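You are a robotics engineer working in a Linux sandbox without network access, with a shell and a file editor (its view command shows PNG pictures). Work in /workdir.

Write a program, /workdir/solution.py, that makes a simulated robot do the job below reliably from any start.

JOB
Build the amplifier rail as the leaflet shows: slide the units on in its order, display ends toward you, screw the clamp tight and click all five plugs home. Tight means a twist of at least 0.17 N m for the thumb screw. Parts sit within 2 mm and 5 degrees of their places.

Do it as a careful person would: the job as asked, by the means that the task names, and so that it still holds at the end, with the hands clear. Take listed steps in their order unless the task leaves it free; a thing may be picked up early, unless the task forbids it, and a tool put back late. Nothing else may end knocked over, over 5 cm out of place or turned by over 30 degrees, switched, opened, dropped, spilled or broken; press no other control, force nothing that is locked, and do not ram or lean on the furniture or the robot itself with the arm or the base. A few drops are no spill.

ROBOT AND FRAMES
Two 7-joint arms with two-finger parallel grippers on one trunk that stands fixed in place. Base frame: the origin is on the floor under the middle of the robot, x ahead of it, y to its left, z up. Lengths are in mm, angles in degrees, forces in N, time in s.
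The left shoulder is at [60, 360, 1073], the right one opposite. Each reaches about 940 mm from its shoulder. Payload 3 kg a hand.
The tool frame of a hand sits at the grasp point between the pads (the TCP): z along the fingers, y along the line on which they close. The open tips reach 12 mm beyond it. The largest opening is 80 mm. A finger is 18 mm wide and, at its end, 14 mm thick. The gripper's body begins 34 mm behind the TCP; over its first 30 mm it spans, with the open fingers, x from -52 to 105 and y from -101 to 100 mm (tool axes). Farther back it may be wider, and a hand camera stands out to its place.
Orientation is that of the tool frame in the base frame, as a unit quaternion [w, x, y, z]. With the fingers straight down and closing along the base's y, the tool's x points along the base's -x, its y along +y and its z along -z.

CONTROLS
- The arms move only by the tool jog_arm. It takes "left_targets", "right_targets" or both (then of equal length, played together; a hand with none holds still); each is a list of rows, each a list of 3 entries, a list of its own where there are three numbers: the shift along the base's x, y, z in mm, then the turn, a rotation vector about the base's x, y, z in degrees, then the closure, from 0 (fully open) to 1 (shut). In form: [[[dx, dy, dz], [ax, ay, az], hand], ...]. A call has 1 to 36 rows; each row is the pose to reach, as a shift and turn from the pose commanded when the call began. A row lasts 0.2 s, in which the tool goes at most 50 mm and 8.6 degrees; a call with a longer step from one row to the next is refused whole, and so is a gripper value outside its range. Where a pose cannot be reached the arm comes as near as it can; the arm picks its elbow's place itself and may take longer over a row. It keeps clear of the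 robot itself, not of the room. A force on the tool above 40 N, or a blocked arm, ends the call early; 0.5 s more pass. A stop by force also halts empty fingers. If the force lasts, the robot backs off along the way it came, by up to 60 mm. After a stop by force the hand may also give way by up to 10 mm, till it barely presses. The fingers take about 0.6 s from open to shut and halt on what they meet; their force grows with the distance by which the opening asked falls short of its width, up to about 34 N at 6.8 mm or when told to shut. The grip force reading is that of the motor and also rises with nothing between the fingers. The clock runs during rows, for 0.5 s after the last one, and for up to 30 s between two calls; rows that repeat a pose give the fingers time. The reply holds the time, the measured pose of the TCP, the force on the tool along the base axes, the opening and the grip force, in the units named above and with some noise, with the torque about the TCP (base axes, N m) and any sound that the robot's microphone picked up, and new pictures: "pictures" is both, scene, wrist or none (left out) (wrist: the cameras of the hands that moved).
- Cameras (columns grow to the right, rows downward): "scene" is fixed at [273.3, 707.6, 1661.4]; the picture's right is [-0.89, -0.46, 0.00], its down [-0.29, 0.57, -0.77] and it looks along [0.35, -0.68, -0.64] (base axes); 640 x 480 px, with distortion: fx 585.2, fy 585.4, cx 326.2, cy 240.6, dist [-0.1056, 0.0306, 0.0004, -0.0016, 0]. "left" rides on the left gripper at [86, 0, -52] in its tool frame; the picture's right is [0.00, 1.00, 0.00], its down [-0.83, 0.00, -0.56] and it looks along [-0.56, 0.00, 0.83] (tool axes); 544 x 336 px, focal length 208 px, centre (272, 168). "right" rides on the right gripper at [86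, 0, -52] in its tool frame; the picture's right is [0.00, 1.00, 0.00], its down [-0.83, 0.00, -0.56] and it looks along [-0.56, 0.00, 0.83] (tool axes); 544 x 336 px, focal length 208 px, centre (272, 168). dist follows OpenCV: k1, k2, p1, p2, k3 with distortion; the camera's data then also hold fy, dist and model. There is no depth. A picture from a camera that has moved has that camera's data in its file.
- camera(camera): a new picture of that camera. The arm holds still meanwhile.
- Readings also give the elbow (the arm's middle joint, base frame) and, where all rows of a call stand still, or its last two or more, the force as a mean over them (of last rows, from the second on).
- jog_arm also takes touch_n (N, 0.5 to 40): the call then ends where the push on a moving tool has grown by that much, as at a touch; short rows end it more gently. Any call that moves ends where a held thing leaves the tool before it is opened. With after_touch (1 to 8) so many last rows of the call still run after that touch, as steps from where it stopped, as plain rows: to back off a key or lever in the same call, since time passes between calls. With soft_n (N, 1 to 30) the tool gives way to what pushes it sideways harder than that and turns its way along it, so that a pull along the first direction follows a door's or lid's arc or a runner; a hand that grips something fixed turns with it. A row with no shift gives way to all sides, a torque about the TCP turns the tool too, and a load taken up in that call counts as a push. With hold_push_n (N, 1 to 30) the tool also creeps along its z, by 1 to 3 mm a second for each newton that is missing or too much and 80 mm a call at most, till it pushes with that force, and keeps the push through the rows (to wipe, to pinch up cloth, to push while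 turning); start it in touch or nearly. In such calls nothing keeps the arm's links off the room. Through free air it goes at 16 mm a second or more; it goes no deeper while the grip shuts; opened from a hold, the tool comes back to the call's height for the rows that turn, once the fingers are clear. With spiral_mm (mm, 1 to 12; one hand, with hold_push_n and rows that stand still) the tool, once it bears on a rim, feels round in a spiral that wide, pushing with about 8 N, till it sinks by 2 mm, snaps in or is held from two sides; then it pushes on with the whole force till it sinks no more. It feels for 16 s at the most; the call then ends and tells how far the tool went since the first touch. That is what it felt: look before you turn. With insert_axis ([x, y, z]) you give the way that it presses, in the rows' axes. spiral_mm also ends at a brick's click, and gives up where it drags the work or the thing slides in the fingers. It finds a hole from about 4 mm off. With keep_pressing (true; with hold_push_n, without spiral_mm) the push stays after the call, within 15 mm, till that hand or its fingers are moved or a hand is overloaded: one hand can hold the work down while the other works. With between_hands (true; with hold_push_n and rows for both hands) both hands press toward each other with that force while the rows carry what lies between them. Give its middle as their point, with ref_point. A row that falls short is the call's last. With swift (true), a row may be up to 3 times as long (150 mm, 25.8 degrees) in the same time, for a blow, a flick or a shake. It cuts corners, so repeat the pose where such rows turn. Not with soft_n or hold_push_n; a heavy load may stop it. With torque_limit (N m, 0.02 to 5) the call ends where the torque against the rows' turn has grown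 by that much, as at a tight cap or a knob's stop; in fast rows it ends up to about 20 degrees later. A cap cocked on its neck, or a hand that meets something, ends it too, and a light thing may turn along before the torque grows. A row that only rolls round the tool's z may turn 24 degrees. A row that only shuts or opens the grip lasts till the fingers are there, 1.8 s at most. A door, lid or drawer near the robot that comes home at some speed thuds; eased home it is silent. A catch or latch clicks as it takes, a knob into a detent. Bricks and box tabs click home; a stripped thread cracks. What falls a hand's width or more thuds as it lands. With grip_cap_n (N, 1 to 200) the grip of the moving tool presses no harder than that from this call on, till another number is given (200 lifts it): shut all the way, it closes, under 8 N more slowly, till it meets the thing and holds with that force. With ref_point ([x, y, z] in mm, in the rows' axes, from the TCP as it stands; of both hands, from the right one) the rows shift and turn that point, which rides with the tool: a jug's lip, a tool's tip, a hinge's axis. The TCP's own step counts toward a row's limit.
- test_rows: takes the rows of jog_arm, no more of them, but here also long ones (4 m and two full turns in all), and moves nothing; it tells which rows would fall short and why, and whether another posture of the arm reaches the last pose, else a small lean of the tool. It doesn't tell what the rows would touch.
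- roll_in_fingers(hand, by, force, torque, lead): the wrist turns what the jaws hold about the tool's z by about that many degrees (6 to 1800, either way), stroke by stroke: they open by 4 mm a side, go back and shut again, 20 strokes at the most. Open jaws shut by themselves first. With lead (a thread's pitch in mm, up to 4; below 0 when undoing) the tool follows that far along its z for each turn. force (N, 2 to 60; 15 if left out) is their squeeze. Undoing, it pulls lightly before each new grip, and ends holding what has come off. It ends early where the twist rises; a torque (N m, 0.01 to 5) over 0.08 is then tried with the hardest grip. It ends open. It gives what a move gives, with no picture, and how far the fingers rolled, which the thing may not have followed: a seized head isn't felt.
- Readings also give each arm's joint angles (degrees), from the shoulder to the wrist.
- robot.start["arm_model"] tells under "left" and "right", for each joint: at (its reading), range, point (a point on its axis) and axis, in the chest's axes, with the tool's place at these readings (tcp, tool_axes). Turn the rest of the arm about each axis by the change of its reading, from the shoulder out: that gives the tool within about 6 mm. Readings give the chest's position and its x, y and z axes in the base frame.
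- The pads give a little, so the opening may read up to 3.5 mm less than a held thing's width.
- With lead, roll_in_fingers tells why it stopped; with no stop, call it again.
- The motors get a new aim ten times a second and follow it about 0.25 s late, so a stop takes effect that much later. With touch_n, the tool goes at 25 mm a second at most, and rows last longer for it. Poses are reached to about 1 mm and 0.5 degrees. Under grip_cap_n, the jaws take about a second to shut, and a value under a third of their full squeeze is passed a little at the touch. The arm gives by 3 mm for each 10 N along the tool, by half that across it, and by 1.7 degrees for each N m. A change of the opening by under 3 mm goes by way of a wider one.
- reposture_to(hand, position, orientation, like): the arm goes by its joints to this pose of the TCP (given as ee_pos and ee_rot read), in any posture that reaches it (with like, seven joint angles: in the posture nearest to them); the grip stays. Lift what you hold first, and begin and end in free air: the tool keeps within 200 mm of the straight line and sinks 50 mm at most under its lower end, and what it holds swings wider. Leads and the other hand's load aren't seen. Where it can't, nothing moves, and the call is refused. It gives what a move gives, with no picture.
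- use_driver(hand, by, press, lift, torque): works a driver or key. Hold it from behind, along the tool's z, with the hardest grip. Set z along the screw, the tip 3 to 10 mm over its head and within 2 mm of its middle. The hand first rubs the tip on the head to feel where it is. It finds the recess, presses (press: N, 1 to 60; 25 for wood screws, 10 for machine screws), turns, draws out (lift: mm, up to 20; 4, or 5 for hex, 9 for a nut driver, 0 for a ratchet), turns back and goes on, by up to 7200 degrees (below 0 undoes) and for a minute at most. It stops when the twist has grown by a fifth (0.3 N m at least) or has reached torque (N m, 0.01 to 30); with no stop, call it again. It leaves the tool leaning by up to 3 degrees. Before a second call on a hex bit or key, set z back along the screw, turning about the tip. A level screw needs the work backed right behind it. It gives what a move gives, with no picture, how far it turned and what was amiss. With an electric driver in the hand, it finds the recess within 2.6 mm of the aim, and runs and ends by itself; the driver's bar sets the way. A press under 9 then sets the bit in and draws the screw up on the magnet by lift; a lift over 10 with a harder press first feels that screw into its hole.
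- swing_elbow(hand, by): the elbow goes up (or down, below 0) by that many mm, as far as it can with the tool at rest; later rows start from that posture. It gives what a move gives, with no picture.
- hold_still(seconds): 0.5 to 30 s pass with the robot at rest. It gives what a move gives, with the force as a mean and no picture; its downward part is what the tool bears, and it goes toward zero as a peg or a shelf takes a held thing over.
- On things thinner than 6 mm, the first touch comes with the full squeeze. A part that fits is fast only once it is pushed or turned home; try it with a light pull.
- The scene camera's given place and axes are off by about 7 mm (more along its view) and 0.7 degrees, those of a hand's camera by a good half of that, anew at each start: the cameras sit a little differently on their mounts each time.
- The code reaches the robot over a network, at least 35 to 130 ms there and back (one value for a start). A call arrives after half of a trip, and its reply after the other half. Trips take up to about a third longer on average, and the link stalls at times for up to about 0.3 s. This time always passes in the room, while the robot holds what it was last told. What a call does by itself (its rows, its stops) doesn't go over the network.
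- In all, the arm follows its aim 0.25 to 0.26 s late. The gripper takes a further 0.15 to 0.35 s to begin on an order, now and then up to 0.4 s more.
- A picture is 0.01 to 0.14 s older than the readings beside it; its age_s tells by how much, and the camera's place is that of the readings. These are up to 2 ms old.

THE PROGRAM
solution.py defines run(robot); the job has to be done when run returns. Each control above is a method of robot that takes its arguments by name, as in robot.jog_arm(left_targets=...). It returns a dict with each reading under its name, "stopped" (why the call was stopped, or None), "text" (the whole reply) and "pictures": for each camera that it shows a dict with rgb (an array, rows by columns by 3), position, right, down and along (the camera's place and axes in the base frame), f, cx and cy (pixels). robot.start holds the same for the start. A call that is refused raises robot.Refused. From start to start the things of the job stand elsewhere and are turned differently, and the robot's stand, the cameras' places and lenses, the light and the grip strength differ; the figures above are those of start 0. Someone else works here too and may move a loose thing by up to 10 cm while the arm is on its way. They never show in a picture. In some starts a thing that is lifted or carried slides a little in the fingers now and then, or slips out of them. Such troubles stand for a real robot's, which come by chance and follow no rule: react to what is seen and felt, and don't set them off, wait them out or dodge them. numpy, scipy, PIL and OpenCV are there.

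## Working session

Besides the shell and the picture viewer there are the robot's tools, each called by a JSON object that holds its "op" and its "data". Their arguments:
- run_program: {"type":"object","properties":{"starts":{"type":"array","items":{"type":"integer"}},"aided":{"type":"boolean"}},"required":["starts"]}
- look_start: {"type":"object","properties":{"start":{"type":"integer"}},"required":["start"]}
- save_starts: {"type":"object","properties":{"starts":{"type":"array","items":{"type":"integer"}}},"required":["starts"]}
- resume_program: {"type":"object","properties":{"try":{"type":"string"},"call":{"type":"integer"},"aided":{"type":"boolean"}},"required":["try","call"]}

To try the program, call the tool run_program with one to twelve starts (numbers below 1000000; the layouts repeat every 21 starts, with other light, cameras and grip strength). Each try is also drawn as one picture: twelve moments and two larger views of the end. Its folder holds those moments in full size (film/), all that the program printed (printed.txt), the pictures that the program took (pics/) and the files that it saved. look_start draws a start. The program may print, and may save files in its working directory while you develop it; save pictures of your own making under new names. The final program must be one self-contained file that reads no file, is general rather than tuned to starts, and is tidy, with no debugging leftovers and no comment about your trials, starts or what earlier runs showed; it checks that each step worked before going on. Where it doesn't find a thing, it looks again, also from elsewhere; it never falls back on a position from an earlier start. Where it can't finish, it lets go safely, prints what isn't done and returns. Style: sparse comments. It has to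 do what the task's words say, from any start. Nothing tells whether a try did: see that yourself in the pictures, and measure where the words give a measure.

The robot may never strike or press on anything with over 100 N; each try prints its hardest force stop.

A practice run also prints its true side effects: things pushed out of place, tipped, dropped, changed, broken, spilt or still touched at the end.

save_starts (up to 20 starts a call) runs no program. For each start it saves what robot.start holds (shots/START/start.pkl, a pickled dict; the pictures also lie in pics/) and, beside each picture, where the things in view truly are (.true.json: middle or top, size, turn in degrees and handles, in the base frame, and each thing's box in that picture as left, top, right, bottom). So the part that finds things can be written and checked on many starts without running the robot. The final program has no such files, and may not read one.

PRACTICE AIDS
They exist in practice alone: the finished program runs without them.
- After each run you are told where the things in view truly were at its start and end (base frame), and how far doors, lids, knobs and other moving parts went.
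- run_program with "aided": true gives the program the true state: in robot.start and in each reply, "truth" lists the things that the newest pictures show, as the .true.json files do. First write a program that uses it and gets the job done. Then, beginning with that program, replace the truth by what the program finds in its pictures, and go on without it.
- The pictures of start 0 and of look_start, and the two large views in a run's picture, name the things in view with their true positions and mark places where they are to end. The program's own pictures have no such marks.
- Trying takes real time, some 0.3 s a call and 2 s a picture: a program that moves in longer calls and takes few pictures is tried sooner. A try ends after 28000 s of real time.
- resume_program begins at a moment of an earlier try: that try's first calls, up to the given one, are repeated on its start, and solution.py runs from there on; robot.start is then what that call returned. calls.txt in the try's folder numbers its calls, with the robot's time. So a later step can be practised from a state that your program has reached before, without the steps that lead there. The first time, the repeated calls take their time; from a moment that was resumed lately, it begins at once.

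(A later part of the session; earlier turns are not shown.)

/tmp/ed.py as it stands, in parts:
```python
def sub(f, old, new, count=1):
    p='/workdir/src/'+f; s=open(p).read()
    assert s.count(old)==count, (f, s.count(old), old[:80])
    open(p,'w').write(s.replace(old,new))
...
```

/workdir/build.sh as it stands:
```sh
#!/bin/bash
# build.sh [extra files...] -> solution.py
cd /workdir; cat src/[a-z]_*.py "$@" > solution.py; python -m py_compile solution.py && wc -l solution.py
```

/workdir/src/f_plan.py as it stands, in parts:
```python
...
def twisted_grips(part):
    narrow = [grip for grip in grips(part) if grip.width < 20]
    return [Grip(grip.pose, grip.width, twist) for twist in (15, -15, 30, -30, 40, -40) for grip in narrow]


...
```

```bash
cd /workdir; cat src/c_fit.py src/d_find.py
```

```text
# ---------------------------------------------------------------- fitting shapes to pictures

def sample(image, uv):
    flat = uv.reshape(-1, 2).astype(np.float32)
    count = len(flat)
    flat = np.resize(flat, (max(1, -(-count // 1000)), 1000, 2))
    out = cv2.remap(image, flat, None, cv2.INTER_LINEAR, borderMode=cv2.BORDER_REPLICATE)
    return out.reshape(-1, *image.shape[2:])[:count].reshape(uv.shape[:-1] + image.shape[2:])


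def hidden(points, eye, things):
    """Tells which points have one of the things between them and the eye."""
    out = np.zeros(len(points), bool)
    for thing in things:
        p, e = thing.pose.local(points), thing.pose.local(eye)
        d = (e - p)[:, None] + 1e-9
        t0, t1 = (thing.shape.lo + 0.12 - p[:, None]) / d, (thing.shape.hi - 0.12 - p[:, None]) / d
        enter, leave = np.minimum(t0, t1).max(2), np.maximum(t0, t1).min(2)
        out |= ((enter < leave) & (leave > 0) & (enter < 1)).any(1)
    return out


def camera_pose(picture):
    axes = np.array([picture["right"], picture["down"], picture["along"]]).T
    return Pose(picture["position"], Rotation.from_matrix(axes).as_matrix())


class View:
    """A hand camera's picture. The mount is that camera's shared correction."""

    def __init__(self, picture, mount, tool, opening):
        self.given = camera_pose(picture)
        self.mount, self.f, self.tool = mount, picture["f"], tool
        self.centre = np.array([picture["cx"], picture["cy"]]) - 0.5
        self.rgb = picture["rgb"].astype(np.float32)
        self.size = np.array(self.rgb.shape[1::-1])
        self.smooth = cv2.GaussianBlur(self.rgb, (0, 0), 0.6)
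        self.fingers = fingers(tool, opening)
        self.paints, self.on_bench, self.edges = None, True, {}
        self.free = np.pad(~self.covered(self.fingers, 4)[1:-1, 1:-1], 1)

    @property
    def camera(self):
        return self.given * Pose(self.mount[:3], turn(self.mount[3:], 1))

    def project(self, points):
        q = self.camera.local(points)
        return q[..., :2] / np.maximum(q[..., 2:], 1) * self.f + self.centre

    def inside(self, uv, margin=3):
        return ((uv > margin) & (uv < self.size - 1 - margin)).all(-1)

    def shows(self, points, things=()):
        uv = self.project(points)
        u, v = np.clip(uv + 0.5, 0, self.size - 1).astype(int).T
        return self.free[v, u] & ~hidden(points, self.camera.p, things)

    def ground(self):
        """Where each pixel's ray meets the height of the bench."""
        camera, uv = self.camera, np.dstack(np.meshgrid(*map(np.arange, self.size)))
        ray = np.dstack([(uv - self.centre) / self.f, np.ones(uv.shape[:2])]) @ camera.R.T
        return camera.p + ray * (TABLE - camera.p[2]) / np.minimum(ray[..., 2:], -0.02)

    def covered(self, things, border):
        mask = np.zeros(self.rgb.shape[:2], np.uint8)
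        for thing in things:
            for corners in thing.pose(thing.shape.corners).reshape(-1, 8, 3):
                points = np.linspace(corners[:, None], corners[None], 20).reshape(-1, 3)
                uv = self.project(points[self.camera.local(points)[:, 2] > 5])
                if len(uv):
                    cv2.fillConvexPoly(mask, cv2.convexHull(np.round(uv).astype(np.int32)), 1)
        return cv2.dilate(mask, None, iterations=border) > 0


def edge_points(thing, view, others):
    """The thing's edge points that the view shows: in space, in the picture, and their normals there."""
    eye = view.camera.p
    points, tangents = thing.shape.outline(thing.pose.local(eye))
    points, tangents = thing.pose(points), tangents @ thing.pose.R.T
    uv = view.project(points)
    keep = view.inside(uv, 4)
    keep[keep] = ~hidden(points[keep], eye, [thing] + [o for o in others if o is not thing] + view.fingers)
    points, uv = points[keep], uv[keep]
    step = view.project(points + 0.1 * tangents[keep]) - uv + 1e-9
    scale = np.linalg.norm(step, axis=1) * np.linalg.norm(points - eye, axis=1) / (0.1 * view.f)
    keep = scale > 0.2
    return points[keep], uv[keep], unit(step[keep]) @ [[0, 1], [-1, 0]]


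def find_edges(view, uv, normal, reach):
    """Offsets along the normals to the picture's nearest clear edges, and their clearness."""
    steps = np.arange(-reach - 1.5, reach + 1.6, 0.5)
    line = uv[:, None] + steps[:, None] * normal[:, None]
    side = (normal @ [[0, 1], [-1, 0]])[:, None]
    profile = sum(sample(view.smooth, line + k * side) for k in (-1, 0, 1)) / 3
    slope = np.linalg.norm(profile[:, 2:] - profile[:, :-2], axis=2)
    before, here, after = slope[:, :-2], slope[:, 1:-1], slope[:, 2:]
    strength = here / (here + 2 + 0.025 * profile.mean((1, 2))[:, None])
    merit = strength * ((here >= before) & (here > after)) * np.exp(-0.5 * (steps[2:-2] / reach) ** 2)
    pick = np.arange(len(uv)), merit.argmax(1)
    bend = np.minimum(before[pick] - 2 * here[pick] + after[pick], -1e-6)
    offset = steps[2:-2][pick[1]] + 0.25 * np.clip((before[pick] - after[pick]) / bend, -1, 1)
    return offset, np.clip(1.6 * strength[pick] - 0.45, 0, 1) * (merit[pick] > 0)


def fit(things, views, others=(), reaches=(4, 3, 2, 2, 1.5, 1.5), mounts=()):
    """Moves the things, as far as their slack lets them, and the mounts till the edges agree."""
    size = 6 * (len(things) + len(mounts))
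    gone = np.zeros(size)
    gone[6 * len(things):] = np.ravel(mounts)
    prior = np.zeros((size, size))
    for i, slack in enumerate([t.slack for t in things] + [MOUNT_SLACK] * len(mounts)):
        prior[6 * i:6 * i + 6, 6 * i:6 * i + 6] = slack
    others = list(others) + list(things)
    for reach in reaches:
        rows, offsets, weights = [], [], []
        for i, thing in enumerate(things):
            agree = seen = 0
            for view in views:
                points, uv, normal = edge_points(thing, view, others)
                if len(points) < 5:
                    continue
                offset, weight = find_edges(view, uv, normal, reach)
                camera = view.camera
                q = camera.local(points)
                by_q = np.c_[normal, -(normal * q[:, :2]).sum(1) / q[:, 2]] * view.f / q[:, 2:]
                by_p = by_q @ camera.R.T
                row = np.zeros((len(q), size))
                row[:, 6 * i:6 * i + 6] = np.c_[by_p, np.radians(np.cross(points - thing.pose.p, by_p))]
                for j, mount in enumerate(mounts, len(things)):
                    if mount is view.mount:
                        row[:, 6 * j:6 * j + 6] = -np.c_[by_q, np.radians(np.cross(q, by_q))]
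                rows.append(row), offsets.append(offset), weights.append(weight)
                agree += (weight * np.exp(-(offset / 0.8) ** 2)).sum()
                seen += len(q)
            thing.support, thing.seen = agree / (seen + 5), seen
        if not rows:
            return
        J, offset, weight = np.vstack(rows), np.concatenate(offsets), np.concatenate(weights)
        step = np.zeros(size)
        for _ in range(5):
            w = weight / (1 + ((offset - J @ step) / (0.4 * reach)) ** 2) ** 2
            step = np.linalg.solve(J.T @ (J * w[:, None]) + prior, J.T @ (w * offset) - prior @ gone)
        gone += step
        for i, thing in enumerate(things):
            s = step[6 * i:6 * i + 6]
            thing.pose = Pose(thing.pose.p + s[:3], turn(s[3:], 1) @ thing.pose.R)
        for j, mount in enumerate(mounts, len(things)):
            mount += step[6 * j:6 * j + 6]


# ---------------------------------------------------------------- finding things

# Brightness, red tint and green tint against the bare table (logarithms), and their spreads.
PAINTS = {
    "table": ((0, 0, 0), (0.08, 0.018, 0.014)),
    "shade": ((-0.3, 0, 0), (0.25, 0.025, 0.018)),
    "white": ((0.27, 0.03, 0.005), (0.13, 0.022, 0.016)),
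    "beige": ((0, 0.085, 0.013), (0.3, 0.024, 0.016)),
    "grey": ((-0.25, -0.058, -0.007), (0.22, 0.02, 0.016)),
    "steel": ((-0.25, -0.12, -0.005), (0.35, 0.045, 0.02)),
    "plate": ((-0.85, -0.075, -0.012), (0.3, 0.03, 0.022)),
    "black": ((-1.25, 0, 0), (0.27, 0.035, 0.025)),
    "blue": ((-0.65, -1.05, -0.04), (0.35, 0.3, 0.09)),
    "red": ((-0.85, 1.05, -0.5), (0.35, 0.3, 0.11)),
    "yellow": ((-0.4, 1.3, 0.48), (0.35, 0.35, 0.14)),
    "teal": ((-0.6, -0.85, 0.42), (0.35, 0.25, 0.13)),
    "green": ((-0.6, -0.2, 0.55), (0.35, 0.13, 0.18)),
    "orange": ((-0.4, 1.3, -0.05), (0.35, 0.35, 0.12)),
}
COLOURS = list(PAINTS) + ["display", "hole", "pale"]


def blur(image, sigma):
    return cv2.GaussianBlur(np.asarray(image, np.float32), (0, 0), sigma)


def paint(view, bare):
    """Tells for each pixel how likely each colour is, given pixels of the bare table."""
    def tints(sigma):
        return np.log(blur(view.rgb, sigma) + 4) @ np.float32([[1 / 3, 1, -0.5], [1 / 3, 0, 1], [1 / 3, -1, -0.5]])

    seen = np.dstack([tints(0.7)[..., :1], tints(1.3)[..., 1:]])
    seen -= np.median(sample(seen, bare), 0)
    for limits in ((0.45, 0.05, 0.03), (0.15, 0.035, 0.025)):
        plain = (np.abs(seen) < limits).all(2)[::2, ::2, None]
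        drift = blur(seen[::2, ::2] * plain, 9) / (blur(plain, 9)[..., None] + 0.03)
        seen -= cv2.resize(drift, tuple(view.size))
    odds = np.array([np.exp(-0.5 * (((seen - np.float32(mean)) / np.float32(spread)) ** 2).sum(2)) / np.prod(spread) ** 0.5
                     for mean, spread in PAINTS.values()], np.float32)
    odds /= odds.sum(0) + 0.05
    dark = np.clip(-2 * seen[..., 0] - 1, 0, 1)
    dull = np.clip(2.2 - 2.5 * np.hypot(seen[..., 1], seen[..., 2]), 0, 1)
    view.paints = (255 * np.concatenate([odds, [dark * dull, dark, odds[2] + odds[3]]])).astype(np.uint8)


def edge_maps(view, reach):
    """The clearness of the edges within reach of each pixel, for eight directions."""
    if reach not in view.edges:
        dx, dy = (cv2.Sobel(view.smooth, cv2.CV_32F, *order, scale=0.125) for order in ((1, 0), (0, 1)))
        xx, yy, xy = (dx * dx).sum(2), (dy * dy).sum(2), (dx * dy).sum(2)
        slope, across = np.sqrt(xx + yy), np.arctan2(2 * xy, xx - yy)
        clear = np.clip(1.6 * slope / (slope + 2 + 0.025 * view.smooth.mean(2)) - 0.45, 0, 1)
        clear *= np.clip(slope / (cv2.dilate(slope, np.ones((3, 3))) + 1e-6), 0, 1) ** 2
        disc = cv2.getStructuringElement(cv2.MORPH_ELLIPSE, (2 * reach - 1,) * 2)
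        maps = [blur(cv2.dilate(clear * np.maximum(-np.cos(across - k * np.pi / 4), 0) ** 2, disc), 0.6 * reach)
                for k in range(8)]
        view.edges[reach] = (255 * np.array(maps)).astype(np.uint8)
    return view.edges[reach]


class Looks:
    """Points on a shape's edges, on its skin and just around it, with the directions they show from."""
    WAYS = np.float32(Rotation.random(400, 0).apply(Z))

    def __init__(self, shape):
        chance, body = np.random.default_rng(0), [Thing("", shape, Pose())]
        edges = chance.permutation(len(shape.points))[:110]
        skin, colours, area = [], [], shape.size @ np.roll(shape.size, 1)
        for lo, hi, colour in zip(shape.lo, shape.hi, shape.colours):
            for axis, level in [(a, side[a]) for a in range(3) for side in (lo, hi)]:
                count = round((150 if colour in ("hole", "display") else 60) * np.delete(hi - lo, axis).prod() / area)
                spots = lo + (hi - lo) * chance.uniform(0.15, 0.85, (count, 3))
                spots[:, axis] = level
                skin += list(spots)
                colours += [COLOURS.index(colour)] * count
        halo = shape.middle + (shape.size + 9) * chance.uniform(-0.5, 0.5, (3000, 3))
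        halo = halo[np.abs(shape.depth(halo) - 3.8) < 1][:90]
        self.tangents, self.edges, self.skin = np.float32(shape.tangents[edges]), len(edges), len(edges) + len(skin)
        self.colours = np.int32([0] * len(edges) + colours + [COLOURS.index(shape.colours[0])] * len(halo))
        points = np.vstack([shape.points[edges], skin, halo])
        self.shown = np.array([~hidden(points, shape.middle + 1e4 * way, body) for way in self.WAYS])
        self.shown[:, self.skin:] &= [~hidden(halo, shape.middle - 1e4 * way, body) for way in self.WAYS]
        self.points = np.float32(points - shape.middle)

    def score(self, turns, middles, views, reach, every=1):
        """How well each of the poses explains the pictures."""
        sums, counts = np.zeros((2, 3, len(turns)))
        n, skin = -(-self.edges // every), -(-self.skin // every)
        points, tangents, colours = self.points[::every].T, self.tangents[::every].T, self.colours[::every][n:]
        for view in views:
            camera, (width, height) = view.camera, view.size
            R, p = np.float32(camera.R.T @ turns), np.float32(camera.local(middles))
            (x, y, z), (dx, dy, dz) = ((R.transpose(1, 0, 2).reshape(-1, 3) @ a).reshape(3, len(R), -1) for a in (points, tangents))
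            z = np.maximum(z + p[:, 2:], 1)
            x, y = (x + p[:, :1]) / z, (y + p[:, 1:2]) / z
            u, v = (np.clip(a * view.f + c + 0.5, 0, top - 1).astype(np.int32) for a, c, top in zip((x, y), view.centre.tolist(), view.size.tolist()))
            pixel = v * width + u
            shown = self.shown[(np.einsum("ni,nij->nj", -p, R) @ self.WAYS.T).argmax(1), ::every] & view.free.take(pixel)
            way = np.rint(np.arctan2(dy - y[:, :n] * dz, dx - x[:, :n] * dz) * (8 / np.pi)).astype(np.int32) & 7
            found = np.hstack([edge_maps(view, reach).take(way * width * height + pixel[:, :n]),
                               view.paints.take(colours * width * height + pixel[:, n:])])
            sums += np.add.reduceat(found * shown, [0, n, skin], 1, np.int32).T
            counts += np.add.reduceat(shown, [0, n, skin], 1, np.int32).T
        return [1, 0.6, -0.6] @ (sums / (counts + 6 / every)) / 255


looks = functools.cache(Looks)


def rate(thing, views):
    thing.score = looks(thing.shape).score(thing.pose.R[None], thing.middle[None], views, 1)[0]
    return thing.quality


def calibrate(thing, views):
    """Finds how the camera sits on its mount, from pictures of one level thing from several sides."""
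    chance, best, mount = np.random.default_rng(0), np.zeros((1, 6)), views[0].mount
    mount[:] = 0
    for reach, scale in ((3, 1), (3, 0.7), (3, 0.5), (2, 0.3), (2, 0.2), (1, 0.1)):
        tries = chance.choice(best, 1500) + chance.normal(0, scale, (1500, 6)) * (10, 10, 1.2, 4, 4, 4)
        turns, middles = turn(tries[:, 2:3] * Z, 1) @ thing.pose.R, thing.middle + tries[:, :2] @ [X, Y]
        scores = sum(looks(thing.shape).score(turns, middles - tries[:, 3:] @ v.camera.R.T, [v], reach) for v in views)
        best = tries[np.argsort(-scores)[:30]]
    i = scores.argmax()
    thing.pose, mount[:3] = Pose(middles[i] - turns[i] @ thing.shape.middle, turns[i]), tries[i, 3:]
    fit([thing], views, reaches=(3, 2, 2, 1.5, 1.5, 1.5), mounts=[mount])
    return rate(thing, views)


def rests(name):
    """The turns in which a thing can lie on a level surface."""
    if name == "screw":
        return [turn(Y, 78.6), turn(Y, 180)]
    if name in ("rail", "board", "leaflet"):
        return [turn(X, -30 * (name == "leaflet"))]
    return [turn(X, a) for a in (0, 90, 180, 270)] + [turn(Y, a) for a in (90, 270)]


def drop(shape, R):
    """The height of a shape's middle above the surface that it rests on."""
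    return -((shape.points - shape.middle) @ R[2]).min() if shape.size.max() < 200 else R[2] @ shape.middle


def grid(*axes):
    return np.stack(np.meshgrid(*axes, indexing="ij"), -1).reshape(-1, len(axes))


def floor(points, things):
    """The height of whatever lies under the points."""
    top = np.full(len(points), TABLE)
    for thing in things:
        if thing.pose.R[2, 2] > 0.99:
            p = thing.pose.local(points)[:, None, :2]
            over = ((p > thing.shape.lo[:, :2]) & (p < thing.shape.hi[:, :2])).all(2)
            top = np.maximum(top, (over * (thing.pose.p[2] + thing.shape.hi[:, 2])).max(1))
    return top


def best_views(point, views, others, count=5):
    views = [v for v in views if v.inside(v.project(point), 10) and v.shows(point[None], others)[0]]
    return sorted(views, key=lambda v: np.linalg.norm(v.camera.p - point))[:count]


def search(name, turns, middles, views, others, loose=False, spread=4.0):
    """Improves the most likely of these poses at random, then fits the best ones."""
    shape, chance = SHAPES[name], np.random.default_rng(0)
    score, found = looks(shape).score, []
    free = np.array([1, 1, loose]), np.array([loose, loose, 1])
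    scores = np.concatenate([score(turns[i:i + 800], middles[i:i + 800], views, 3, 2) for i in range(0, len(turns), 800)])
    for keep, reach, scale in ((60, 3, 1), (40, 3, 0.7), (24, 2, 0.5), (16, 2, 0.3), (10, 1, 0.2), (8, 1, 0.12)):
        pick, tries = np.argsort(-scores)[:keep], 40 if loose else 14
        steps = chance.normal(0, spread * scale, (2, len(pick), tries, 3)) * (np.arange(tries) > 0)[:, None]
        middles = middles[pick, None] + steps[0] * free[0]
        twist = (steps[1] * free[1] * 100 / shape.size.max()).reshape(-1, 3)
        turns = turn(twist, 1).reshape(len(pick), tries, 3, 3) @ turns[pick, None]
        scores = score(turns.reshape(-1, 3, 3), middles.reshape(-1, 3), views, reach).reshape(len(pick), tries)
        pick = np.arange(len(pick)), scores.argmax(1)
        turns, middles, scores = turns[pick], middles[pick], scores[pick]
    for i in np.argsort(-scores)[:3]:
        found.append(Thing(name, shape, Pose(middles[i] - turns[i] @ shape.middle, turns[i]), FREE if loose else FLAT))
        fit(found[-1:], views, others, (2, 1.5, 1.5))
        rate(found[-1], views)
    return max(found, key=lambda thing: thing.quality)


def best_twin(thing, views, others):
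    """The best of the half turns that leave a thing's outline nearly the same; upright, if in doubt."""
    if thing.name == "screw":
        axis = thing.pose.R[:, 2]
        level = unit(np.cross(Z, axis) + 1e-6 * np.cross(X, axis))
        thing.pose.R = np.array([np.cross(level, axis), level, axis]).T
    if thing.name not in PARTS or thing.name == "screw":
        return thing
    middle = Pose(thing.shape.middle)
    twins = [thing.at(thing.pose * middle * Pose(R=turn(axis, 180)) * middle.inv()) for axis in (X, Y, Z)]
    for twin in twins:
        fit([twin], views, others, (2, 1.5, 1.5))
        rate(twin, views)
    return max([thing] + twins, key=lambda twin: merit(twin, others))


def clearance(thing, others):
    """How far the thing is from all that could bear it."""
    gaps = [gap(thing, other) for other in others if other.name != "leaflet"]
    return min(gaps + [thing.pose(thing.shape.points)[:, 2].min() - TABLE])


def merit(thing, others):
    """The thing's quality, less what speaks against its pose: hovering, sinking in, lying upside down."""
    return thing.quality - 0.06 * np.clip(abs(clearance(thing, others)) - 1.2, 0, 5) + 0.04 * thing.pose.R[2, 2]


def search_at(name, spot, views, others):
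    """The thing whose coloured body is near that spot, lying flat unless a tilt explains the pictures better."""
    shape, small, chance = SHAPES[name], name in PARTS, np.random.default_rng(0)
    views = best_views(spot, views, others)
    if len(views) < 2:
        return None
    extent = (shape.hi[0] - shape.lo[0]).max()
    steps = np.linspace(-1, 1, 5) * (3 + extent / 7) if small else np.linspace(-1, 1, 15) * extent / 3.5
    spots, body = spot + grid(steps, steps, [0]), (shape.lo[0] + shape.hi[0]) / 2 - shape.middle
    spots[:, 2] = floor(spots, others)
    level = np.array([turn(Z, a) @ R for R in rests(name) for a in range(0, 360, 15 if small else 6)])
    middles = np.vstack([spots - R @ body * [1, 1, 0] + drop(shape, R) * Z for R in level])
    found = [best_twin(search(name, np.repeat(level, len(spots), 0), middles, views, others), views, others)]
    if small and merit(found[0], others) < CERTAIN and any(gap(found[0], o) < 10 for o in others):
        near_level = turn(chance.normal(0, 8, (5000, 3)), 1) @ chance.choice(level[:24], 5000)
        for turns in (near_level, Rotation.random(12000, 0).as_matrix()):
            middles = spot + chance.normal(0, steps[-1] / 2, (len(turns), 3)) - turns @ body
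            found.append(best_twin(search(name, turns, middles, views, others, loose=True), views, others))
    return max(found, key=lambda thing: merit(thing, others) + 0.08 * (thing.slack is FLAT))


def spots_for(name, views, area, others):
    """The places in the area where most views agree on the thing's colour, best first."""
    shape = SHAPES[name]
    axes = [np.arange(*limits, 4.0) for limits in area] + [TABLE + np.array([6, 15, 24, 33, 45, 58])]
    spots = grid(*axes)
    total, weights = np.zeros(len(spots)), np.full(len(spots), 0.3)
    for view in views:
        u, v = np.clip(view.project(spots) + 0.5, 0, view.size - 1).astype(int).T
        alike = view.covered([o for o in others if o.name in ALIKE.get(name, ()) + ("leaflet",)], 2)
        likely = view.paints[COLOURS.index(shape.colours[0])] * (view.on_bench & ~alike)
        weight = view.free[v, u] * (200 / np.linalg.norm(spots - view.camera.p, axis=1)) ** 2
        total += weight * likely[v, u] / 255
        weights += weight
    votes = (total / weights).reshape([len(a) for a in axes])
    smooth = blur(votes.max(2) ** 2, (shape.hi[0] - shape.lo[0]).max() / 24)
    peaks = sorted(np.argwhere((smooth == ndimage.maximum_filter(smooth, 7)) & (smooth > 0.01)), key=lambda ij: -smooth[tuple(ij)])
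    spots = [spots.reshape(*votes.shape, 3)[i, j, votes[i, j].argmax()] for i, j in peaks]
    return [spot for spot in spots if all(o.shape.depth(o.pose.local([spot]))[0] > 1 for o in others)]


def possible(thing, others):
    """Tells whether the thing neither hovers nor lies inside another."""
    inside = [other.shape.depth(other.pose.local([thing.middle]))[0] < 2.5 for other in others if other.name != "rail"]
    return -7 < clearance(thing, others) < 5 and not any(inside)


def find(name, views, area, others):
    best = None
    for spot in spots_for(name, views, area, others)[:4]:
        thing = search_at(name, spot, views, others)
        if not thing or not possible(thing, others):
            continue
        if thing.quality > max(best.quality if best else 0, PLAUSIBLE + 0.15 * (thing.slack is FREE)):
            best = thing
            if best.quality > CERTAIN:
                break
    return best


def find_leaflet(rail, views):
    """Its panels repeat and its edge is a double line, so shifted fits are weighed against each other."""
    shape, R = SHAPES["leaflet"], rail.pose.R @ rests("leaflet")[0]

    def whiteness(leaflet):
        points, white = leaflet.pose(grid(np.arange(-200, 201, 8), [0], np.arange(3, 60, 5))), COLOURS.index("white")
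        paper = [sample(view.paints[white], view.project(points))[view.shows(points, [rail])] for view in views]
        return np.concatenate(paper + [[0]]).mean() / 255

    def shifted(leaflet, xs, ys):
        out = [leaflet.at(leaflet.pose.moved(shift)) for shift in grid(xs, ys) @ [leaflet.pose.R[:, 0], rail.pose.R[:, 1]]]
        for thing in out:
            fit([thing], views, [rail], (3, 2, 1.5, 1.5))
        return out

    middles = rail.pose(grid(np.arange(-100, 260, 8), np.arange(140, 330, 6), [drop(shape, R)]))
    turns = [turn(Z, a) @ R for a in np.arange(-15, 16, 2.5)]
    near = sorted(views, key=lambda v: -v.shows(rail.pose(grid(np.arange(-150, 300, 20), [170], [30, 60]))).sum())[:5]
    best = search("leaflet", np.repeat(turns, len(middles), 0), np.tile(middles, (len(turns), 1)), near, [rail])
    best = max(shifted(best, 100.5 * np.arange(-2, 3), [0]), key=lambda thing: thing.support + whiteness(thing))
    for xs, ys in (([0], range(-15, 16, 5)), (range(-20, 21, 5), [0]), ([0], range(-10, 11, 5))):
        best = max(shifted(best, xs, ys), key=lambda thing: thing.support)
    return best


ALIKE = {"board": ("rail",), "end unit": ("board",), "gateway": ("board",), "white plug": ("clamp", "white plug")}
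CERTAIN, CLEAR, PLAUSIBLE = 1.25, 1.0, 0.7
```

```bash
cd /workdir/dev; cat t5.py; cat ed.py; cat lg.sh; cat t14.py; ls ../runs | tail -5
```

```text
# offline planning test from the survey pictures
from det import *
import os
def job(n):
    f='/tmp/stock%d.pk'%n
    if not os.path.exists(f):
        S,b,V,T=prep(n,23 if n==3 else 24); b.fittings.append(find_leaflet(b.rail,V)); b.fittings.append(find('board',V,b.area(),b.fittings)); b.take_stock(V,b.area())
        pickle.dump([(t.name,t.pose.p,t.pose.R) for t in b.things],open(f,'wb'))
    j=Job(Fake(n)); T=[Thing(a,SHAPES[a],Pose(p,R)) for a,p,R in pickle.load(open(f,'rb'))]
    j.rail=T[0]; j.fittings=T[:3]; j.loose=T[3:]; j.room=[Thing("bench", BENCH, j.rail.pose), Thing("walls", WALLS, j.rail.pose)]
    j.right.home=j.rail.pose * Pose([350, -90, 190], pointing(90)); return j
def fake(j,out):
    d=lambda t:'%s%s/%.0f'%(t.name[:3],j.rail.pose.local(t.middle).round().astype(int).tolist(),askew(t.name,t.pose.R))
    def pick(arm,part,grip,margin):
        j.loose.remove(part); arm.load,arm.hold=part,grip; out.append('%s %s m%s lean%.0f'%(arm.side[0],d(part),margin,angle((part.pose*grip.pose).R[:,2],-Z))+(' tw%d'%grip.twist if grip.twist else ''))
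    def put(arm,pose):
        t=Thing(arm.load.name,arm.load.shape,pose); j.loose.append(t); arm.load=None; out[-1]='SHIFT '+out[-1]+'->'+d(t)
    j.pick,j.put_down=pick,put
if __name__=='__main__':
  for n in map(int,sys.argv[1:]):
    j=job(n); out=[]; fake(j,out); t0=time.time()
    print(n,'ways',[len(j.ways_in(p)) for p in PLACES],'%.0fs'%(time.time()-t0))
    for p in PLACES:
        t0=time.time()
        try: j.fetch(p)
        except Trouble as e: out.append('FAIL %s'%e); j.loose.remove(j.candidates(p)[0])
        if time.time()-t0>3: out.append('(%.0fs)'%(time.time()-t0))
        j.right.load=None; j.mounted+=j.assembly([p]); j.todo.pop(0)
    print('   '+' | '.join(o for o in out if not (o.startswith('r ') and o.endswith('m3 lean0'))),flush=True)
def sub(f, old, new, count=1):
    p='/workdir/src/'+f; s=open(p).read()
    assert s.count(old)==count, (f, s.count(old), old[:80])
    open(p,'w').write(s.replace(old,new))
def between(f, start, end, new):
    p='/workdir/src/'+f; s=open(p).read()
    assert s.count(start)==1, (f, s.count(start), start)
    i=s.index(start); j=s.index(end,i) if end else len(s)
    open(p,'w').write(s[:i]+new+s[j:])
#!/bin/bash
# lg.sh run start [from to]
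f=/workdir/runs/$(printf %03d $1)_start$2/log.txt
sed -n "${3:-1},${4:-\$}p" $f | sed -e 's/; the commanded pose is now the measured one//; s/ (the readings are from after the stop)//; s/ (right hand)//; s/ (left hand)//; s/stopped: stopped/stopped/; s/the force on the tool changed by as much as was asked.*/touch/; s/  */ /g; s/\[ /[/g; s/ \]/]/g' | grep -v "stops so far: [0-9]*$" | sed "s,hardest press.*stops so far: [0-9]*,," | grep -v '^ *[0-9]* align' | grep -v '^ *[0-9]* check_hold' | cut -c1-${W:-190}
from t5 import *
j=job(8); part=[p for p in j.loose if p.name=='end unit'][0]; arm=j.right; T=j.around(part); j.todo=PLACES[5:]
print(part.middle,heading(part.pose.R[:,0]),j.rail.pose.local(j.fittings[1].pose.p))
G0=grips(part); print(len(G0))
res=[]
for tw in (0,15,-15,30,-30,-40,-50,-60,40,50,60):
  for g in G0:
    g=Grip(g.pose,g.width,tw); t=g.tool(part.pose)
    if arm.stretch(t)<735 and (g.width<20 or not tw):
        w=in_the_way(arm.pieces(t,g.opening(1.5)),T+[part]*bool(tw),0.5)
        res.append((round(arm.stretch(t)),tw,g.width,g.pose.p.round(1).tolist(),round(angle(t.R[:,2],-Z)),round(arm.stance(t)[2]),round(g.opening(1.5)),w and w.name))
for r in sorted(res,key=lambda r:r[0]):
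    if r[-1] is None or r[0]<700: print(r)
025_start10
026_start22
026_start27
026_start29
026_start31
```

```bash
cd /workdir/dev; python - <<'E'
from ed import *
sub('f_plan.py','for twist in (15, -15, 30, -30, 40, -40) for grip in narrow]','for twist in (15, -15, 30, -30, 45, -45, 55, -55) for grip in narrow]')
E
cat dv.py | head -40; sed -n 1,60p det.py; timeout 500 python t5.py 8
```

```text
import glob,pickle,sys,json
sys.path.insert(0,'/workdir')
from mont import mont,load,rd
import truthlib
for f in sorted(glob.glob('/workdir/src/[a-z]_*.py')): exec(compile(open(f).read(),f,'exec'))
RAIL,BOARD=SHAPES['rail'],SHAPES['board']
def mkview(s,mount):
    tool=Pose(s['tcp'],s['R']); w=s['hands'][s['hand']][2] if 'hands' in s else 80
    return View(s,mount,tool,w)
def draw(view,things,others=(),z=4,pad=14,gain=1.3,box=None):
    U=[edge_points(t,view,list(others)+list(things)) for t in things]
    uv=np.vstack([u[1] for u in U])
    if not len(uv): return np.zeros((10,10,3),np.uint8)
    lo=np.maximum(uv.min(0)-pad,0).astype(int); hi=np.minimum(uv.max(0)+pad,view.size).astype(int)
    if box is not None: lo,hi=np.array(box[:2]),np.array(box[2:])
    im=(255*(view.rgb[lo[1]:hi[1],lo[0]:hi[0],::-1]/255)**(1/gain)).astype(np.uint8)
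    im=cv2.resize(im,None,fx=z,fy=z,interpolation=cv2.INTER_CUBIC)
    for p in uv: cv2.circle(im,tuple(np.round(((p-lo+.5)*z-.5)*16).astype(int)),10,(255,0,255),-1,cv2.LINE_AA,4)
    return cv2.rotate(im,cv2.ROTATE_180)
def shapefit(make,par,items,fixed=(),reaches=(3,2,1.5,1.5,1,1),others=()):
    """items: list of (thing,views); alternate pose fit and parameter fit"""
    keys=[k for k in par if k not in fixed]
    for reach in reaches:
        sh=make(**par)
        for t,vs in items: t.shape=sh; fit([t],vs,others,reaches=(reach,))
        alt=[make(**{**par,k:par[k]+1e-4}) for k in keys]
        Js,Os,Ws=[],[],[]
        for n,(t,vs) in enumerate(items):
            for v in vs:
                P,uv,nr=edge_points(t,v,others)
                if len(P)<5: continue
                e=t.pose.local(v.camera.p); base=sh.outline(e)[0]; L=t.pose.local(P)
                idx=np.linalg.norm(L[:,None]-base[None],axis=2).argmin(1)
                o,w=find_edges(v,uv,nr,reach); J=np.zeros((len(P),len(keys)+6*len(items)))
                for j,a in enumerate(alt):
                    b=a.outline(e)[0]
                    if len(b)==len(base): J[:,j]=((v.project(t.pose(b[idx]))-uv)*nr).sum(1)/1e-4
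                for j in range(6):
                    d=np.zeros(6); d[j]=1e-3
                    J[:,len(keys)+6*n+j]=((v.project(Pose(t.pose.p+d[:3],turn(d[3:],1)@t.pose.R)(L))-uv)*nr).sum(1)/1e-3
from cal import *
from st5 import cmp
def prep(n,run):
    S=shots(run,n); b=bench(n); k=sum(s['name']=='first' for s in S)
    V=[see(b,s) for s in [S[0]]+S[k:k+2]]
    rail=Thing('rail',RAIL,Pose([*NOM[n],740],turn(Z,-90))); calibrate(rail,V); b.rail=rail; b.fittings=[rail]
    b.room = [Thing("bench", BENCH, rail.pose), Thing("walls", WALLS, rail.pose)]
    V=[see(b,s) for s in S if s['name'] in('first','tour')]
    L=[v for v in V if v.mount is b.left.mount and v.inside(v.project(rail.middle))]
    if L: calibrate(rail.at(rail.pose),L)
    T={}
    for s in S:
        for q in s['truth'] or []:
            if 'size' in q: T.setdefault((q['name'],tuple(q['centre'])),q)
    return S,b,V,list(T.values())
def wrong(t,T):
    from st5 import TN
    key=TN.get(t.name,'rail amplifier'); C=[q for q in T if key in q['name']]
    q=min(C,key=lambda q:np.linalg.norm(t.middle-q['centre']))
    dy=(heading(t.pose.R[:,0])-q['yaw']+180)%360-180
    if 'amplifier' not in t.name and t.name not in ('gateway','end unit'): dy=(dy+90)%180-90
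    return np.linalg.norm(t.middle-q['centre'])>2.5 or abs(angle(t.pose.R[:,2],Z)-q['tilt'])>4 or (q['tilt']<5 and abs(dy)>3)
def short(t,T):
    return '%s%s%.2f'%(t.name[:3],'~' if t.slack is FREE else ' ',t.quality)+(' WRONG[%s]'%cmp(t,T) if wrong(t,T) else '')
if __name__=='__main__':
  for n in map(int,sys.argv[1:]):
    S,b,V,T=prep(n,23 if n==3 else 24 if n<11 else 25); t0=time.time(); rail=b.rail
    L=find_leaflet(rail,V); q=[q for q in T if 'leaflet' in q['name']][0]
    out=['%d leaf %.2f %s %.1f'%(n,L.support,(L.pose.p+98*turn(Z,q['yaw'])@Y-q['centre'])[:2].round(),heading(L.pose.R[:,0])-q['yaw'])]
    others=[rail,L]; c=rail.pose(BENCH.corners); area=np.c_[c.min(0)+15,c.max(0)-15][:2]
    for name in ['board']+PARTS:
        t=find(name,V,area,others)
        if t: others.append(t); out.append(short(t,T))
        else: out.append(name+' MISSING')
    W=[t.middle for t in others if t.name=='white plug']; out.append('mind %.0f'%min(np.linalg.norm(a-c) for a,c in itertools.combinations(W,2)))
    print(' | '.join(out),'%.0fs'%(time.time()-t0))
8 ways [2, 2, 2, 2, 2, 2, 8, 4, 12, 8, 8, 8, 8] 4s
   SHIFT r gat[120, 61, 18]/0 m3 lean15->gat[300, -60, 18]/0 | SHIFT r end[356, 167, 18]/0 m1.5 lean45 tw-45->end[360, 0, 18]/0 | (5s) | r scr[13, -113, 9]/0 m3 lean45 | SHIFT r whi[-160, -86, 5]/90 m3 lean45->whi[-128, 20, 38]/0 | SHIFT l whi[-128, 20, 38]/0 m3 lean0->whi[-75, -120, 12]/0 | r gre[54, -109, 12]/0 m3 lean10
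```

```bash
cd /workdir; ./build.sh dev/hook.py; free -m; df -h /workdir | tail -1
```

```text
1839 solution.py
               total        used        free      shared  buff/cache   available
Mem:            3987         354        3511          13         343        3632
Swap:              0           0           0
/dev/vda        252G  2.4G   79G   3% /
```

{"op": "run_program", "data": {"starts": [48,50,21,23,28,30]}}

```text
start 48: the program ran to its end; ended at 1721 s after 894 calls; force stops 0; side effects: none; picture: runs/027_start48/film.png
truly, at the start (base frame, mm): gateway unit middle [629.0, -264.0, 758.0], turned 18.0 degrees; rail amplifier middle [745.0, -258.0, 759.0], turned -11.0 degrees; rail amplifier middle [611.0, -52.0, 759.0], turned 165.0 degrees; rail amplifier middle [771.0, -423.0, 759.0], turned -62.0 degrees; rail amplifier middle [581.0, -468.0, 759.0], turned 100.0 degrees; end unit middle [758.0, -333.0, 758.0], turned 110.0 degrees; end clamp middle [562.0, -391.0, 750.0], turned 96.0 degrees; terminal plug middle [606.0, 117.0, 752.0], turned 178.0 degrees; amplifier plug middle [643.0, -169.0, 745.0], turned 3.0 degrees; amplifier plug middle [624.0, 180.0, 752.0], turned 160.0 degrees; amplifier plug middle [816.0, 44.0, 752.0], turned -47.0 degrees; amplifier plug middle [743.0, 188.0, 752.0], turned 66.0 degrees; thumb screw middle [760.0, -162.0, 755.0], turned 147.0 degrees; plug board middle [715.0, 102.0, 753.0], turned -90.0 degrees
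truly, at the end (base frame, mm): gateway unit middle [725.0, -50.0, 773.0], turned -90.0 degrees; rail amplifier middle [725.0, -69.0, 774.0], turned -90.0 degrees; rail amplifier middle [725.0, -81.0, 774.0], turned -90.0 degrees; rail amplifier middle [725.0, -93.0, 774.0], turned -90.0 degrees; rail amplifier middle [725.0, -105.0, 774.0], turned -90.0 degrees; end unit middle [725.0, -117.0, 773.0], turned 90.0 degrees; end clamp middle [725.0, -132.0, 765.0], turned -91.0 degrees; terminal plug middle [749.0, -50.0, 796.0], turned -90.0 degrees; amplifier plug middle [748.0, -94.0, 795.0], turned -89.0 degrees; amplifier plug middle [748.0, -81.0, 795.0], turned -90.0 degrees; amplifier plug middle [748.0, -105.0, 795.0], turned -91.0 degrees; amplifier plug middle [748.0, -69.0, 795.0], turned 90.0 degrees; thumb screw middle [725.0, -131.0, 782.0], turned -40.0 degrees; amplifier rail leaflet middle [955.0, -146.0, 873.0], turned -91.0 degrees; blue work shorts middle [673.0, 665.0, 743.0]
Trying again: the screw is not where it was
Trying again: the white plug lies the other way round
Trying again: stopped in row 3 (right hand): the force on the tool changed by as much as was asked; the commanded pose now lies on the row's line, as far along as the tool got
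Trying again: the white plug is not where it was
Trying again: the white plug in the yellow amplifier is not in its place
Trying again: stopped in row 5 (right hand): the force on the tool changed by as much as was asked; the commanded pose now lies on the row's line, as far along as the tool got
Trying again: the green plug in the gateway is not in its place
Trying again: stopped in row 3 (right hand): the force on the tool changed by as much as was asked; the commanded pose now lies on the row's line, as far along as the tool got
Trying again: the green plug in the gateway is not in its place
Trying again: stopped in row 5 (right hand): the force on the tool changed by as much as was asked; the commanded pose now lies on the row's line, as far along as the tool got
Trying again: stopped in row 5 (right hand): the force on the tool changed by as much as was asked; the commanded pose now lies on the row's line, as far along as the tool got
The rail is built.
sim 1721 s, real 2467 s, cpu 175 s, 148 pics

start 50: the program ran to its end; ended at 1504 s after 757 calls; force stops 0; side effects: none; picture: runs/027_start50/film.png
truly, at the start (base frame, mm): gateway unit middle [836.0, -158.0, 758.0], turned 2.0 degrees; rail amplifier middle [622.0, -324.0, 759.0], turned 136.0 degrees; rail amplifier middle [776.0, -438.0, 759.0], turned 91.0 degrees; rail amplifier middle [642.0, -404.0, 759.0], turned 82.0 degrees; rail amplifier middle [635.0, -504.0, 759.0], turned -175.0 degrees; end unit middle [941.0, -393.0, 758.0], turned -17.0 degrees; end clamp middle [810.0, -301.0, 750.0], turned 66.0 degrees; terminal plug middle [666.0, -92.0, 752.0], turned 144.0 degrees; amplifier plug middle [678.0, 79.0, 752.0], turned 152.0 degrees; amplifier plug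 middle [667.0, -160.0, 752.0], turned 2.0 degrees; amplifier plug middle [688.0, 122.0, 745.0], turned -15.0 degrees; amplifier plug middle [664.0, -268.0, 752.0], turned 15.0 degrees; thumb screw middle [661.0, -51.0, 749.0], turned -146.0 degrees; plug board middle [794.0, 91.0, 753.0], turned -82.0 degrees
truly, at the end (base frame, mm): gateway unit middle [775.0, -50.0, 773.0], turned -90.0 degrees; rail amplifier middle [775.0, -68.0, 774.0], turned -90.0 degrees; rail amplifier middle [775.0, -80.0, 774.0], turned -90.0 degrees; rail amplifier middle [775.0, -92.0, 774.0], turned -90.0 degrees; rail amplifier middle [775.0, -104.0, 774.0], turned -90.0 degrees; end unit middle [775.0, -116.0, 773.0], turned -90.0 degrees; end clamp middle [775.0, -132.0, 765.0], turned 90.0 degrees; terminal plug middle [666.0, -92.0, 752.0], turned 144.0 degrees; amplifier plug middle [678.0, 79.0, 752.0], turned 152.0 degrees; amplifier plug middle [667.0, -160.0, 752.0], turned 2.0 degrees; amplifier plug middle [688.0, 122.0, 745.0], turned -15.0 degrees; amplifier plug middle [664.0, -268.0, 752.0], turned 15.0 degrees; thumb screw middle [775.0, -131.0, 782.0], turned 63.0 degrees; amplifier rail leaflet middle [1003.0, -121.0, 873.0], turned -88.0 degrees
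Trying again: the gateway sticks on the rail
Trying again: the gateway is not where it was
Trying again: the gateway is not where it was
Trying again: stopped in row 7 (right hand): the held thing left the tool; the commanded pose is now the measured one
Trying again: the teal amplifier sticks on the rail
Trying again: stopped in row 11 (right hand): the held thing left the tool; the commanded pose is now the measured one
Trying again: the screw in the clamp is not in its place
Trying again: the screw in the clamp is not in its place
Trying again: the screw in the clamp is not in its place
Trying again: the screw in the clamp is not in its place
Trying again: the screw in the clamp is not in its place
Trying again: the screw in the clamp is not in its place
Trying again: the screw in the clamp is not in its place
Trying again: the screw in the clamp is not in its place
Trying again: the screw in the clamp is not in its place
Trying again: the screw in the clamp is not in its place
Trying again: the screw in the clamp is not in its place
Trying again: the screw in the clamp is not in its place
Gave up: the screw in the clamp is not in its place
Not done: screw in the clamp, white plug in the teal amplifier, white plug in the yellow amplifier, white plug in the red amplifier, white plug in the blue amplifier, green plug in the gateway
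sim 1504 s, real 2177 s, cpu 250 s, 147 pics

start 21: the simulator could not run this start; take another

start 23: the program ran to its end; ended at 2739 s after 1150 calls; force stops 0; side effects: none; picture: runs/027_start23/film.png
truly, at the start (base frame, mm): gateway unit middle [835.0, -383.0, 758.0], turned 87.0 degrees; rail amplifier middle [674.0, -266.0, 759.0], turned 113.0 degrees; rail amplifier middle [651.0, -74.0, 759.0], turned 97.0 degrees; rail amplifier middle [682.0, -152.0, 759.0], turned 116.0 degrees; rail amplifier middle [685.0, -376.0, 759.0], turned -106.0 degrees; end unit middle [838.0, -228.0, 758.0], turned 12.0 degrees; end clamp middle [725.0, -530.0, 750.0], turned 0.0 degrees; terminal plug middle [764.0, 218.0, 752.0], turned 26.0 degrees; amplifier plug middle [852.0, 74.0, 752.0], turned -14.0 degrees; amplifier plug middle [663.0, -21.0, 752.0], turned 89.0 degrees; amplifier plug middle [860.0, -35.0, 752.0], turned -88.0 degrees; amplifier plug middle [745.0, -174.0, 758.0], turned -71.0 degrees; thumb screw middle [658.0, 35.0, 751.0], turned -115.0 degrees; plug board middle [715.0, 104.0, 753.0], turned -100.0 degrees
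truly, at the end (base frame, mm): gateway unit middle [775.0, -50.0, 773.0], turned -90.0 degrees; rail amplifier middle [775.0, -68.0, 774.0], turned -90.0 degrees; rail amplifier middle [775.0, -80.0, 774.0], turned -90.0 degrees; rail amplifier middle [775.0, -92.0, 774.0], turned -90.0 degrees; rail amplifier middle [775.0, -104.0, 774.0], turned -90.0 degrees; end unit middle [775.0, -116.0, 773.0], turned -90.0 degrees; end clamp middle [775.0, -131.0, 765.0], turned 90.0 degrees; terminal plug middle [764.0, 218.0, 752.0], turned 26.0 degrees; amplifier plug middle [625.0, -200.0, 752.0], turned 20.0 degrees; amplifier plug middle [601.0, -114.0, 749.0], turned 156.0 degrees; amplifier plug middle [860.0, -35.0, 752.0], turned -88.0 degrees; amplifier plug middle [639.0, -459.0, 752.0], turned -60.0 degrees; thumb screw middle [775.0, -131.0, 782.0], turned -19.0 degrees
Trying again: stopped in row 8 (right hand): the held thing left the tool; the commanded pose is now the measured one
Trying again: no free way for the arm
Trying again: stopped in row 4 (right hand): the arm was blocked; the commanded pose is now the measured one
Trying again: the end unit on the rail is not in its place
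Trying again: the screw could not be made ready
Trying again: the screw could not be made ready
Trying again: stopped in row 11 (right hand): the held thing left the tool; the commanded pose is now the measured one
Trying again: stopped in row 9 (left hand): the held thing left the tool; the commanded pose is now the measured one
Trying again: the screw cannot be gripped where it lies
Trying again: the screw is not where it was
Trying again: the white plug cannot be gripped where it lies
Trying again: the white plug cannot be gripped where it lies
Trying again: the white plug cannot be gripped where it lies
Trying again: the white plug cannot be gripped where it lies
Trying again: the white plug cannot be gripped where it lies
Trying again: the white plug cannot be gripped where it lies
Trying again: the white plug cannot be gripped where it lies
Trying again: the white plug cannot be gripped where it lies
Trying again: the white plug cannot be gripped where it lies
Trying again: the white plug cannot be gripped where it lies
Trying again: the white plug cannot be gripped where it lies
Trying again: the white plug cannot be gripped where it lies
Gave up: the white plug cannot be gripped where it lies
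Not done: white plug in the teal amplifier, white plug in the yellow amplifier, white plug in the red amplifier, white plug in the blue amplifier, green plug in the gateway
sim 2739 s, real 4002 s, cpu 921 s, 200 pics

start 28: the program ran to its end; ended at 467 s after 232 calls; force stops 0; side effects: none; picture: runs/027_start28/film.png
truly, at the start (base frame, mm): gateway unit middle [785.0, -287.0, 758.0], turned 124.0 degrees; rail amplifier middle [560.0, -146.0, 759.0], turned -51.0 degrees; rail amplifier middle [819.0, -521.0, 759.0], turned 130.0 degrees; rail amplifier middle [719.0, -350.0, 759.0], turned -169.0 degrees; rail amplifier middle [581.0, -372.0, 759.0], turned 69.0 degrees; end unit middle [658.0, -203.0, 758.0], turned 175.0 degrees; end clamp middle [801.0, -193.0, 750.0], turned 49.0 degrees; terminal plug middle [583.0, 31.0, 752.0], turned -16.0 degrees; amplifier plug middle [694.0, -81.0, 758.0], turned -67.0 degrees; amplifier plug middle [637.0, 26.0, 745.0], turned -91.0 degrees; amplifier plug middle [797.0, -68.0, 752.0], turned 14.0 degrees; amplifier plug middle [655.0, -70.0, 752.0], turned 23.0 degrees; thumb screw middle [580.0, 69.0, 748.0], turned -78.0 degrees; plug board middle [735.0, 71.0, 753.0], turned -106.0 degrees
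truly, at the end (base frame, mm): gateway unit middle [738.0, -470.0, 758.0], turned -140.0 degrees; rail amplifier middle [560.0, -146.0, 759.0], turned -51.0 degrees; rail amplifier middle [819.0, -521.0, 759.0], turned 130.0 degrees; rail amplifier middle [720.0, -351.0, 759.0], turned -170.0 degrees; rail amplifier middle [581.0, -372.0, 759.0], turned 69.0 degrees; end unit middle [692.0, -313.0, 746.0], turned 151.0 degrees; end clamp middle [801.0, -193.0, 750.0], turned 49.0 degrees; terminal plug middle [583.0, 31.0, 752.0], turned -16.0 degrees; amplifier plug middle [575.0, -277.0, 752.0], turned -40.0 degrees; amplifier plug middle [575.0, -53.0, 745.0], turned -160.0 degrees; amplifier plug middle [576.0, 158.0, 752.0], turned 99.0 degrees; amplifier plug middle [655.0, -70.0, 752.0], turned 23.0 degrees; thumb screw middle [580.0, 69.0, 748.0], turned -78.0 degrees; amplifier rail leaflet middle [949.0, -171.0, 873.0], turned -92.0 degrees; blue work shorts middle [673.0, 665.0, 743.0]
Trying again: the end unit lies the other way round
Trying again: stopped in row 7 (right hand): the held thing left the tool; the commanded pose is now the measured one
Trying again: stopped in row 16 (right hand): the held thing left the tool; the commanded pose is now the measured one
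Trying again: the gateway does not sit right in the fingers
Trying again: stopped in row 10 (right hand): the force on the tool changed by as much as was asked; the commanded pose now lies on the row's line, as far along as the tool got
Trying again: stopped in row 3 (right hand): the force on the tool changed by as much as was asked; the commanded pose now lies on the row's line, as far along as the tool got
Trying again: stopped in row 2 (right hand): the force on the tool changed by as much as was asked; the commanded pose now lies on the row's line, as far along as the tool got
Trying again: stopped in row 2 (right hand): the force on the tool changed by as much as was asked; the commanded pose now lies on the row's line, as far along as the tool got
Trying again: stopped in row 10 (right hand): the force on the tool changed by as much as was asked; the commanded pose now lies on the row's line, as far along as the tool got
Trying again: stopped in row 2 (right hand): the force on the tool changed by as much as was asked; the commanded pose now lies on the row's line, as far along as the tool got
Trying again: stopped in row 10 (right hand): the force on the tool changed by as much as was asked; the commanded pose now lies on the row's line, as far along as the tool got
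Trying again: stopped in row 2 (right hand): the force on the tool changed by as much as was asked; the commanded pose now lies on the row's line, as far along as the tool got
Gave up: stopped in row 2 (right hand): the force on the tool changed by as much as was asked; the commanded pose now lies on the row's line, as far along as the tool got
Not done: gateway on the rail, blue amplifier on the rail, red amplifier on the rail, yellow amplifier on the rail, teal amplifier on the rail, end unit on the rail, clamp on the rail, screw in the clamp, white plug in the teal amplifier, white plug in the yellow amplifier, white plug in the red amplifier, white plug in the blue amplifier, green plug in the gateway
sim 467 s, real 772 s, cpu 142 s, 35 pics

start 30: the program ran to its end; ended at 2221 s after 1113 calls; force stops 0; side effects: none; picture: runs/027_start30/film.png
truly, at the start (base frame, mm): gateway unit middle [616.0, -177.0, 758.0], turned 48.0 degrees; rail amplifier middle [648.0, -626.0, 759.0], turned 15.0 degrees; rail amplifier middle [734.0, -399.0, 759.0], turned 2.0 degrees; rail amplifier middle [656.0, -426.0, 759.0], turned 18.0 degrees; rail amplifier middle [797.0, -621.0, 759.0], turned -11.0 degrees; end unit middle [646.0, -310.0, 758.0], turned 143.0 degrees; end clamp middle [587.0, -400.0, 750.0], turned 122.0 degrees; terminal plug middle [690.0, 119.0, 752.0], turned -27.0 degrees; amplifier plug middle [771.0, -185.0, 758.0], turned 148.0 degrees; amplifier plug middle [739.0, -93.0, 745.0], turned -75.0 degrees; amplifier plug middle [754.0, -336.0, 752.0], turned -24.0 degrees; amplifier plug middle [657.0, 107.0, 752.0], turned -23.0 degrees; thumb screw middle [781.0, -257.0, 751.0], turned 120.0 degrees; plug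 board middle [739.0, -11.0, 753.0], turned -86.0 degrees
truly, at the end (base frame, mm): gateway unit middle [725.0, -150.0, 773.0], turned -90.0 degrees; rail amplifier middle [725.0, -169.0, 774.0], turned -90.0 degrees; rail amplifier middle [725.0, -181.0, 774.0], turned -90.0 degrees; rail amplifier middle [725.0, -193.0, 774.0], turned -90.0 degrees; rail amplifier middle [725.0, -205.0, 774.0], turned -90.0 degrees; end unit middle [725.0, -217.0, 773.0], turned -90.0 degrees; end clamp middle [725.0, -232.0, 765.0], turned -90.0 degrees; terminal plug middle [748.0, -150.0, 796.0], turned -90.0 degrees; amplifier plug middle [748.0, -181.0, 795.0], turned -91.0 degrees; amplifier plug middle [748.0, -205.0, 795.0], turned 90.0 degrees; amplifier plug middle [749.0, -193.0, 795.0], turned -91.0 degrees; amplifier plug middle [748.0, -169.0, 795.0], turned 89.0 degrees; thumb screw middle [725.0, -231.0, 782.0], turned 131.0 degrees; amplifier rail leaflet middle [952.0, -258.0, 873.0], turned -87.0 degrees; blue work shorts middle [673.0, 565.0, 743.0]
nded pose is now the measured one
Trying again: the yellow amplifier is not where it was
Trying again: no free way for the arm
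Trying again: the yellow amplifier lies the other way round
Trying again: the yellow amplifier lies the other way round
Trying again: stopped in row 4 (right hand): the force on the tool changed by as much as was asked; the commanded pose now lies on the row's line, as far along as the tool got
Trying again: the white plug is not where it was
Trying again: the green plug in the gateway is not in its place
Trying again: stopped in row 5 (right hand): the force on the tool changed by as much as was asked; the commanded pose now lies on the row's line, as far along as the tool got
Trying again: stopped in row 5 (right hand): the force on the tool changed by as much as was asked; the commanded pose now lies on the row's line, as far along as the tool got
Trying again: stopped in row 5 (right hand): the force on the tool changed by as much as was asked; the commanded pose now lies on the row's line, as far along as the tool got
Trying again: stopped in row 5 (right hand): the force on the tool changed by as much as was asked; the commanded pose now lies on the row's line, as far along as the tool got
Trying again: stopped in row 5 (right hand): the force on the tool changed by as much as was asked; the commanded pose now lies on the row's line, as far along as the tool got
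Trying again: the green plug in the gateway is not in its place
Trying again: stopped in row 5 (right hand): the force on the tool changed by as much as was asked; the commanded pose now lies on the row's line, as far along as the tool got
Trying again: stopped in row 5 (right hand): the force on the tool changed by as much as was asked; the commanded pose now lies on the row's line, as far along as the tool got
Trying again: stopped in row 5 (right hand): the force on the tool changed by as much as was asked; the commanded pose now lies on the row's line, as far along as the tool got
Trying again: the green plug in the gateway is not in its place
Trying again: stopped in row 5 (right hand): the force on the tool changed by as much as was asked; the commanded pose now lies on the row's line, as far along as the tool got
Gave up: stopped in row 5 (right hand): the force on the tool changed by as much as was asked; the commanded pose now lies on the row's line, as far along as the tool got
Not done: green plug in the gateway
sim 2221 s, real 3085 s, cpu 314 s, 188 pics
```

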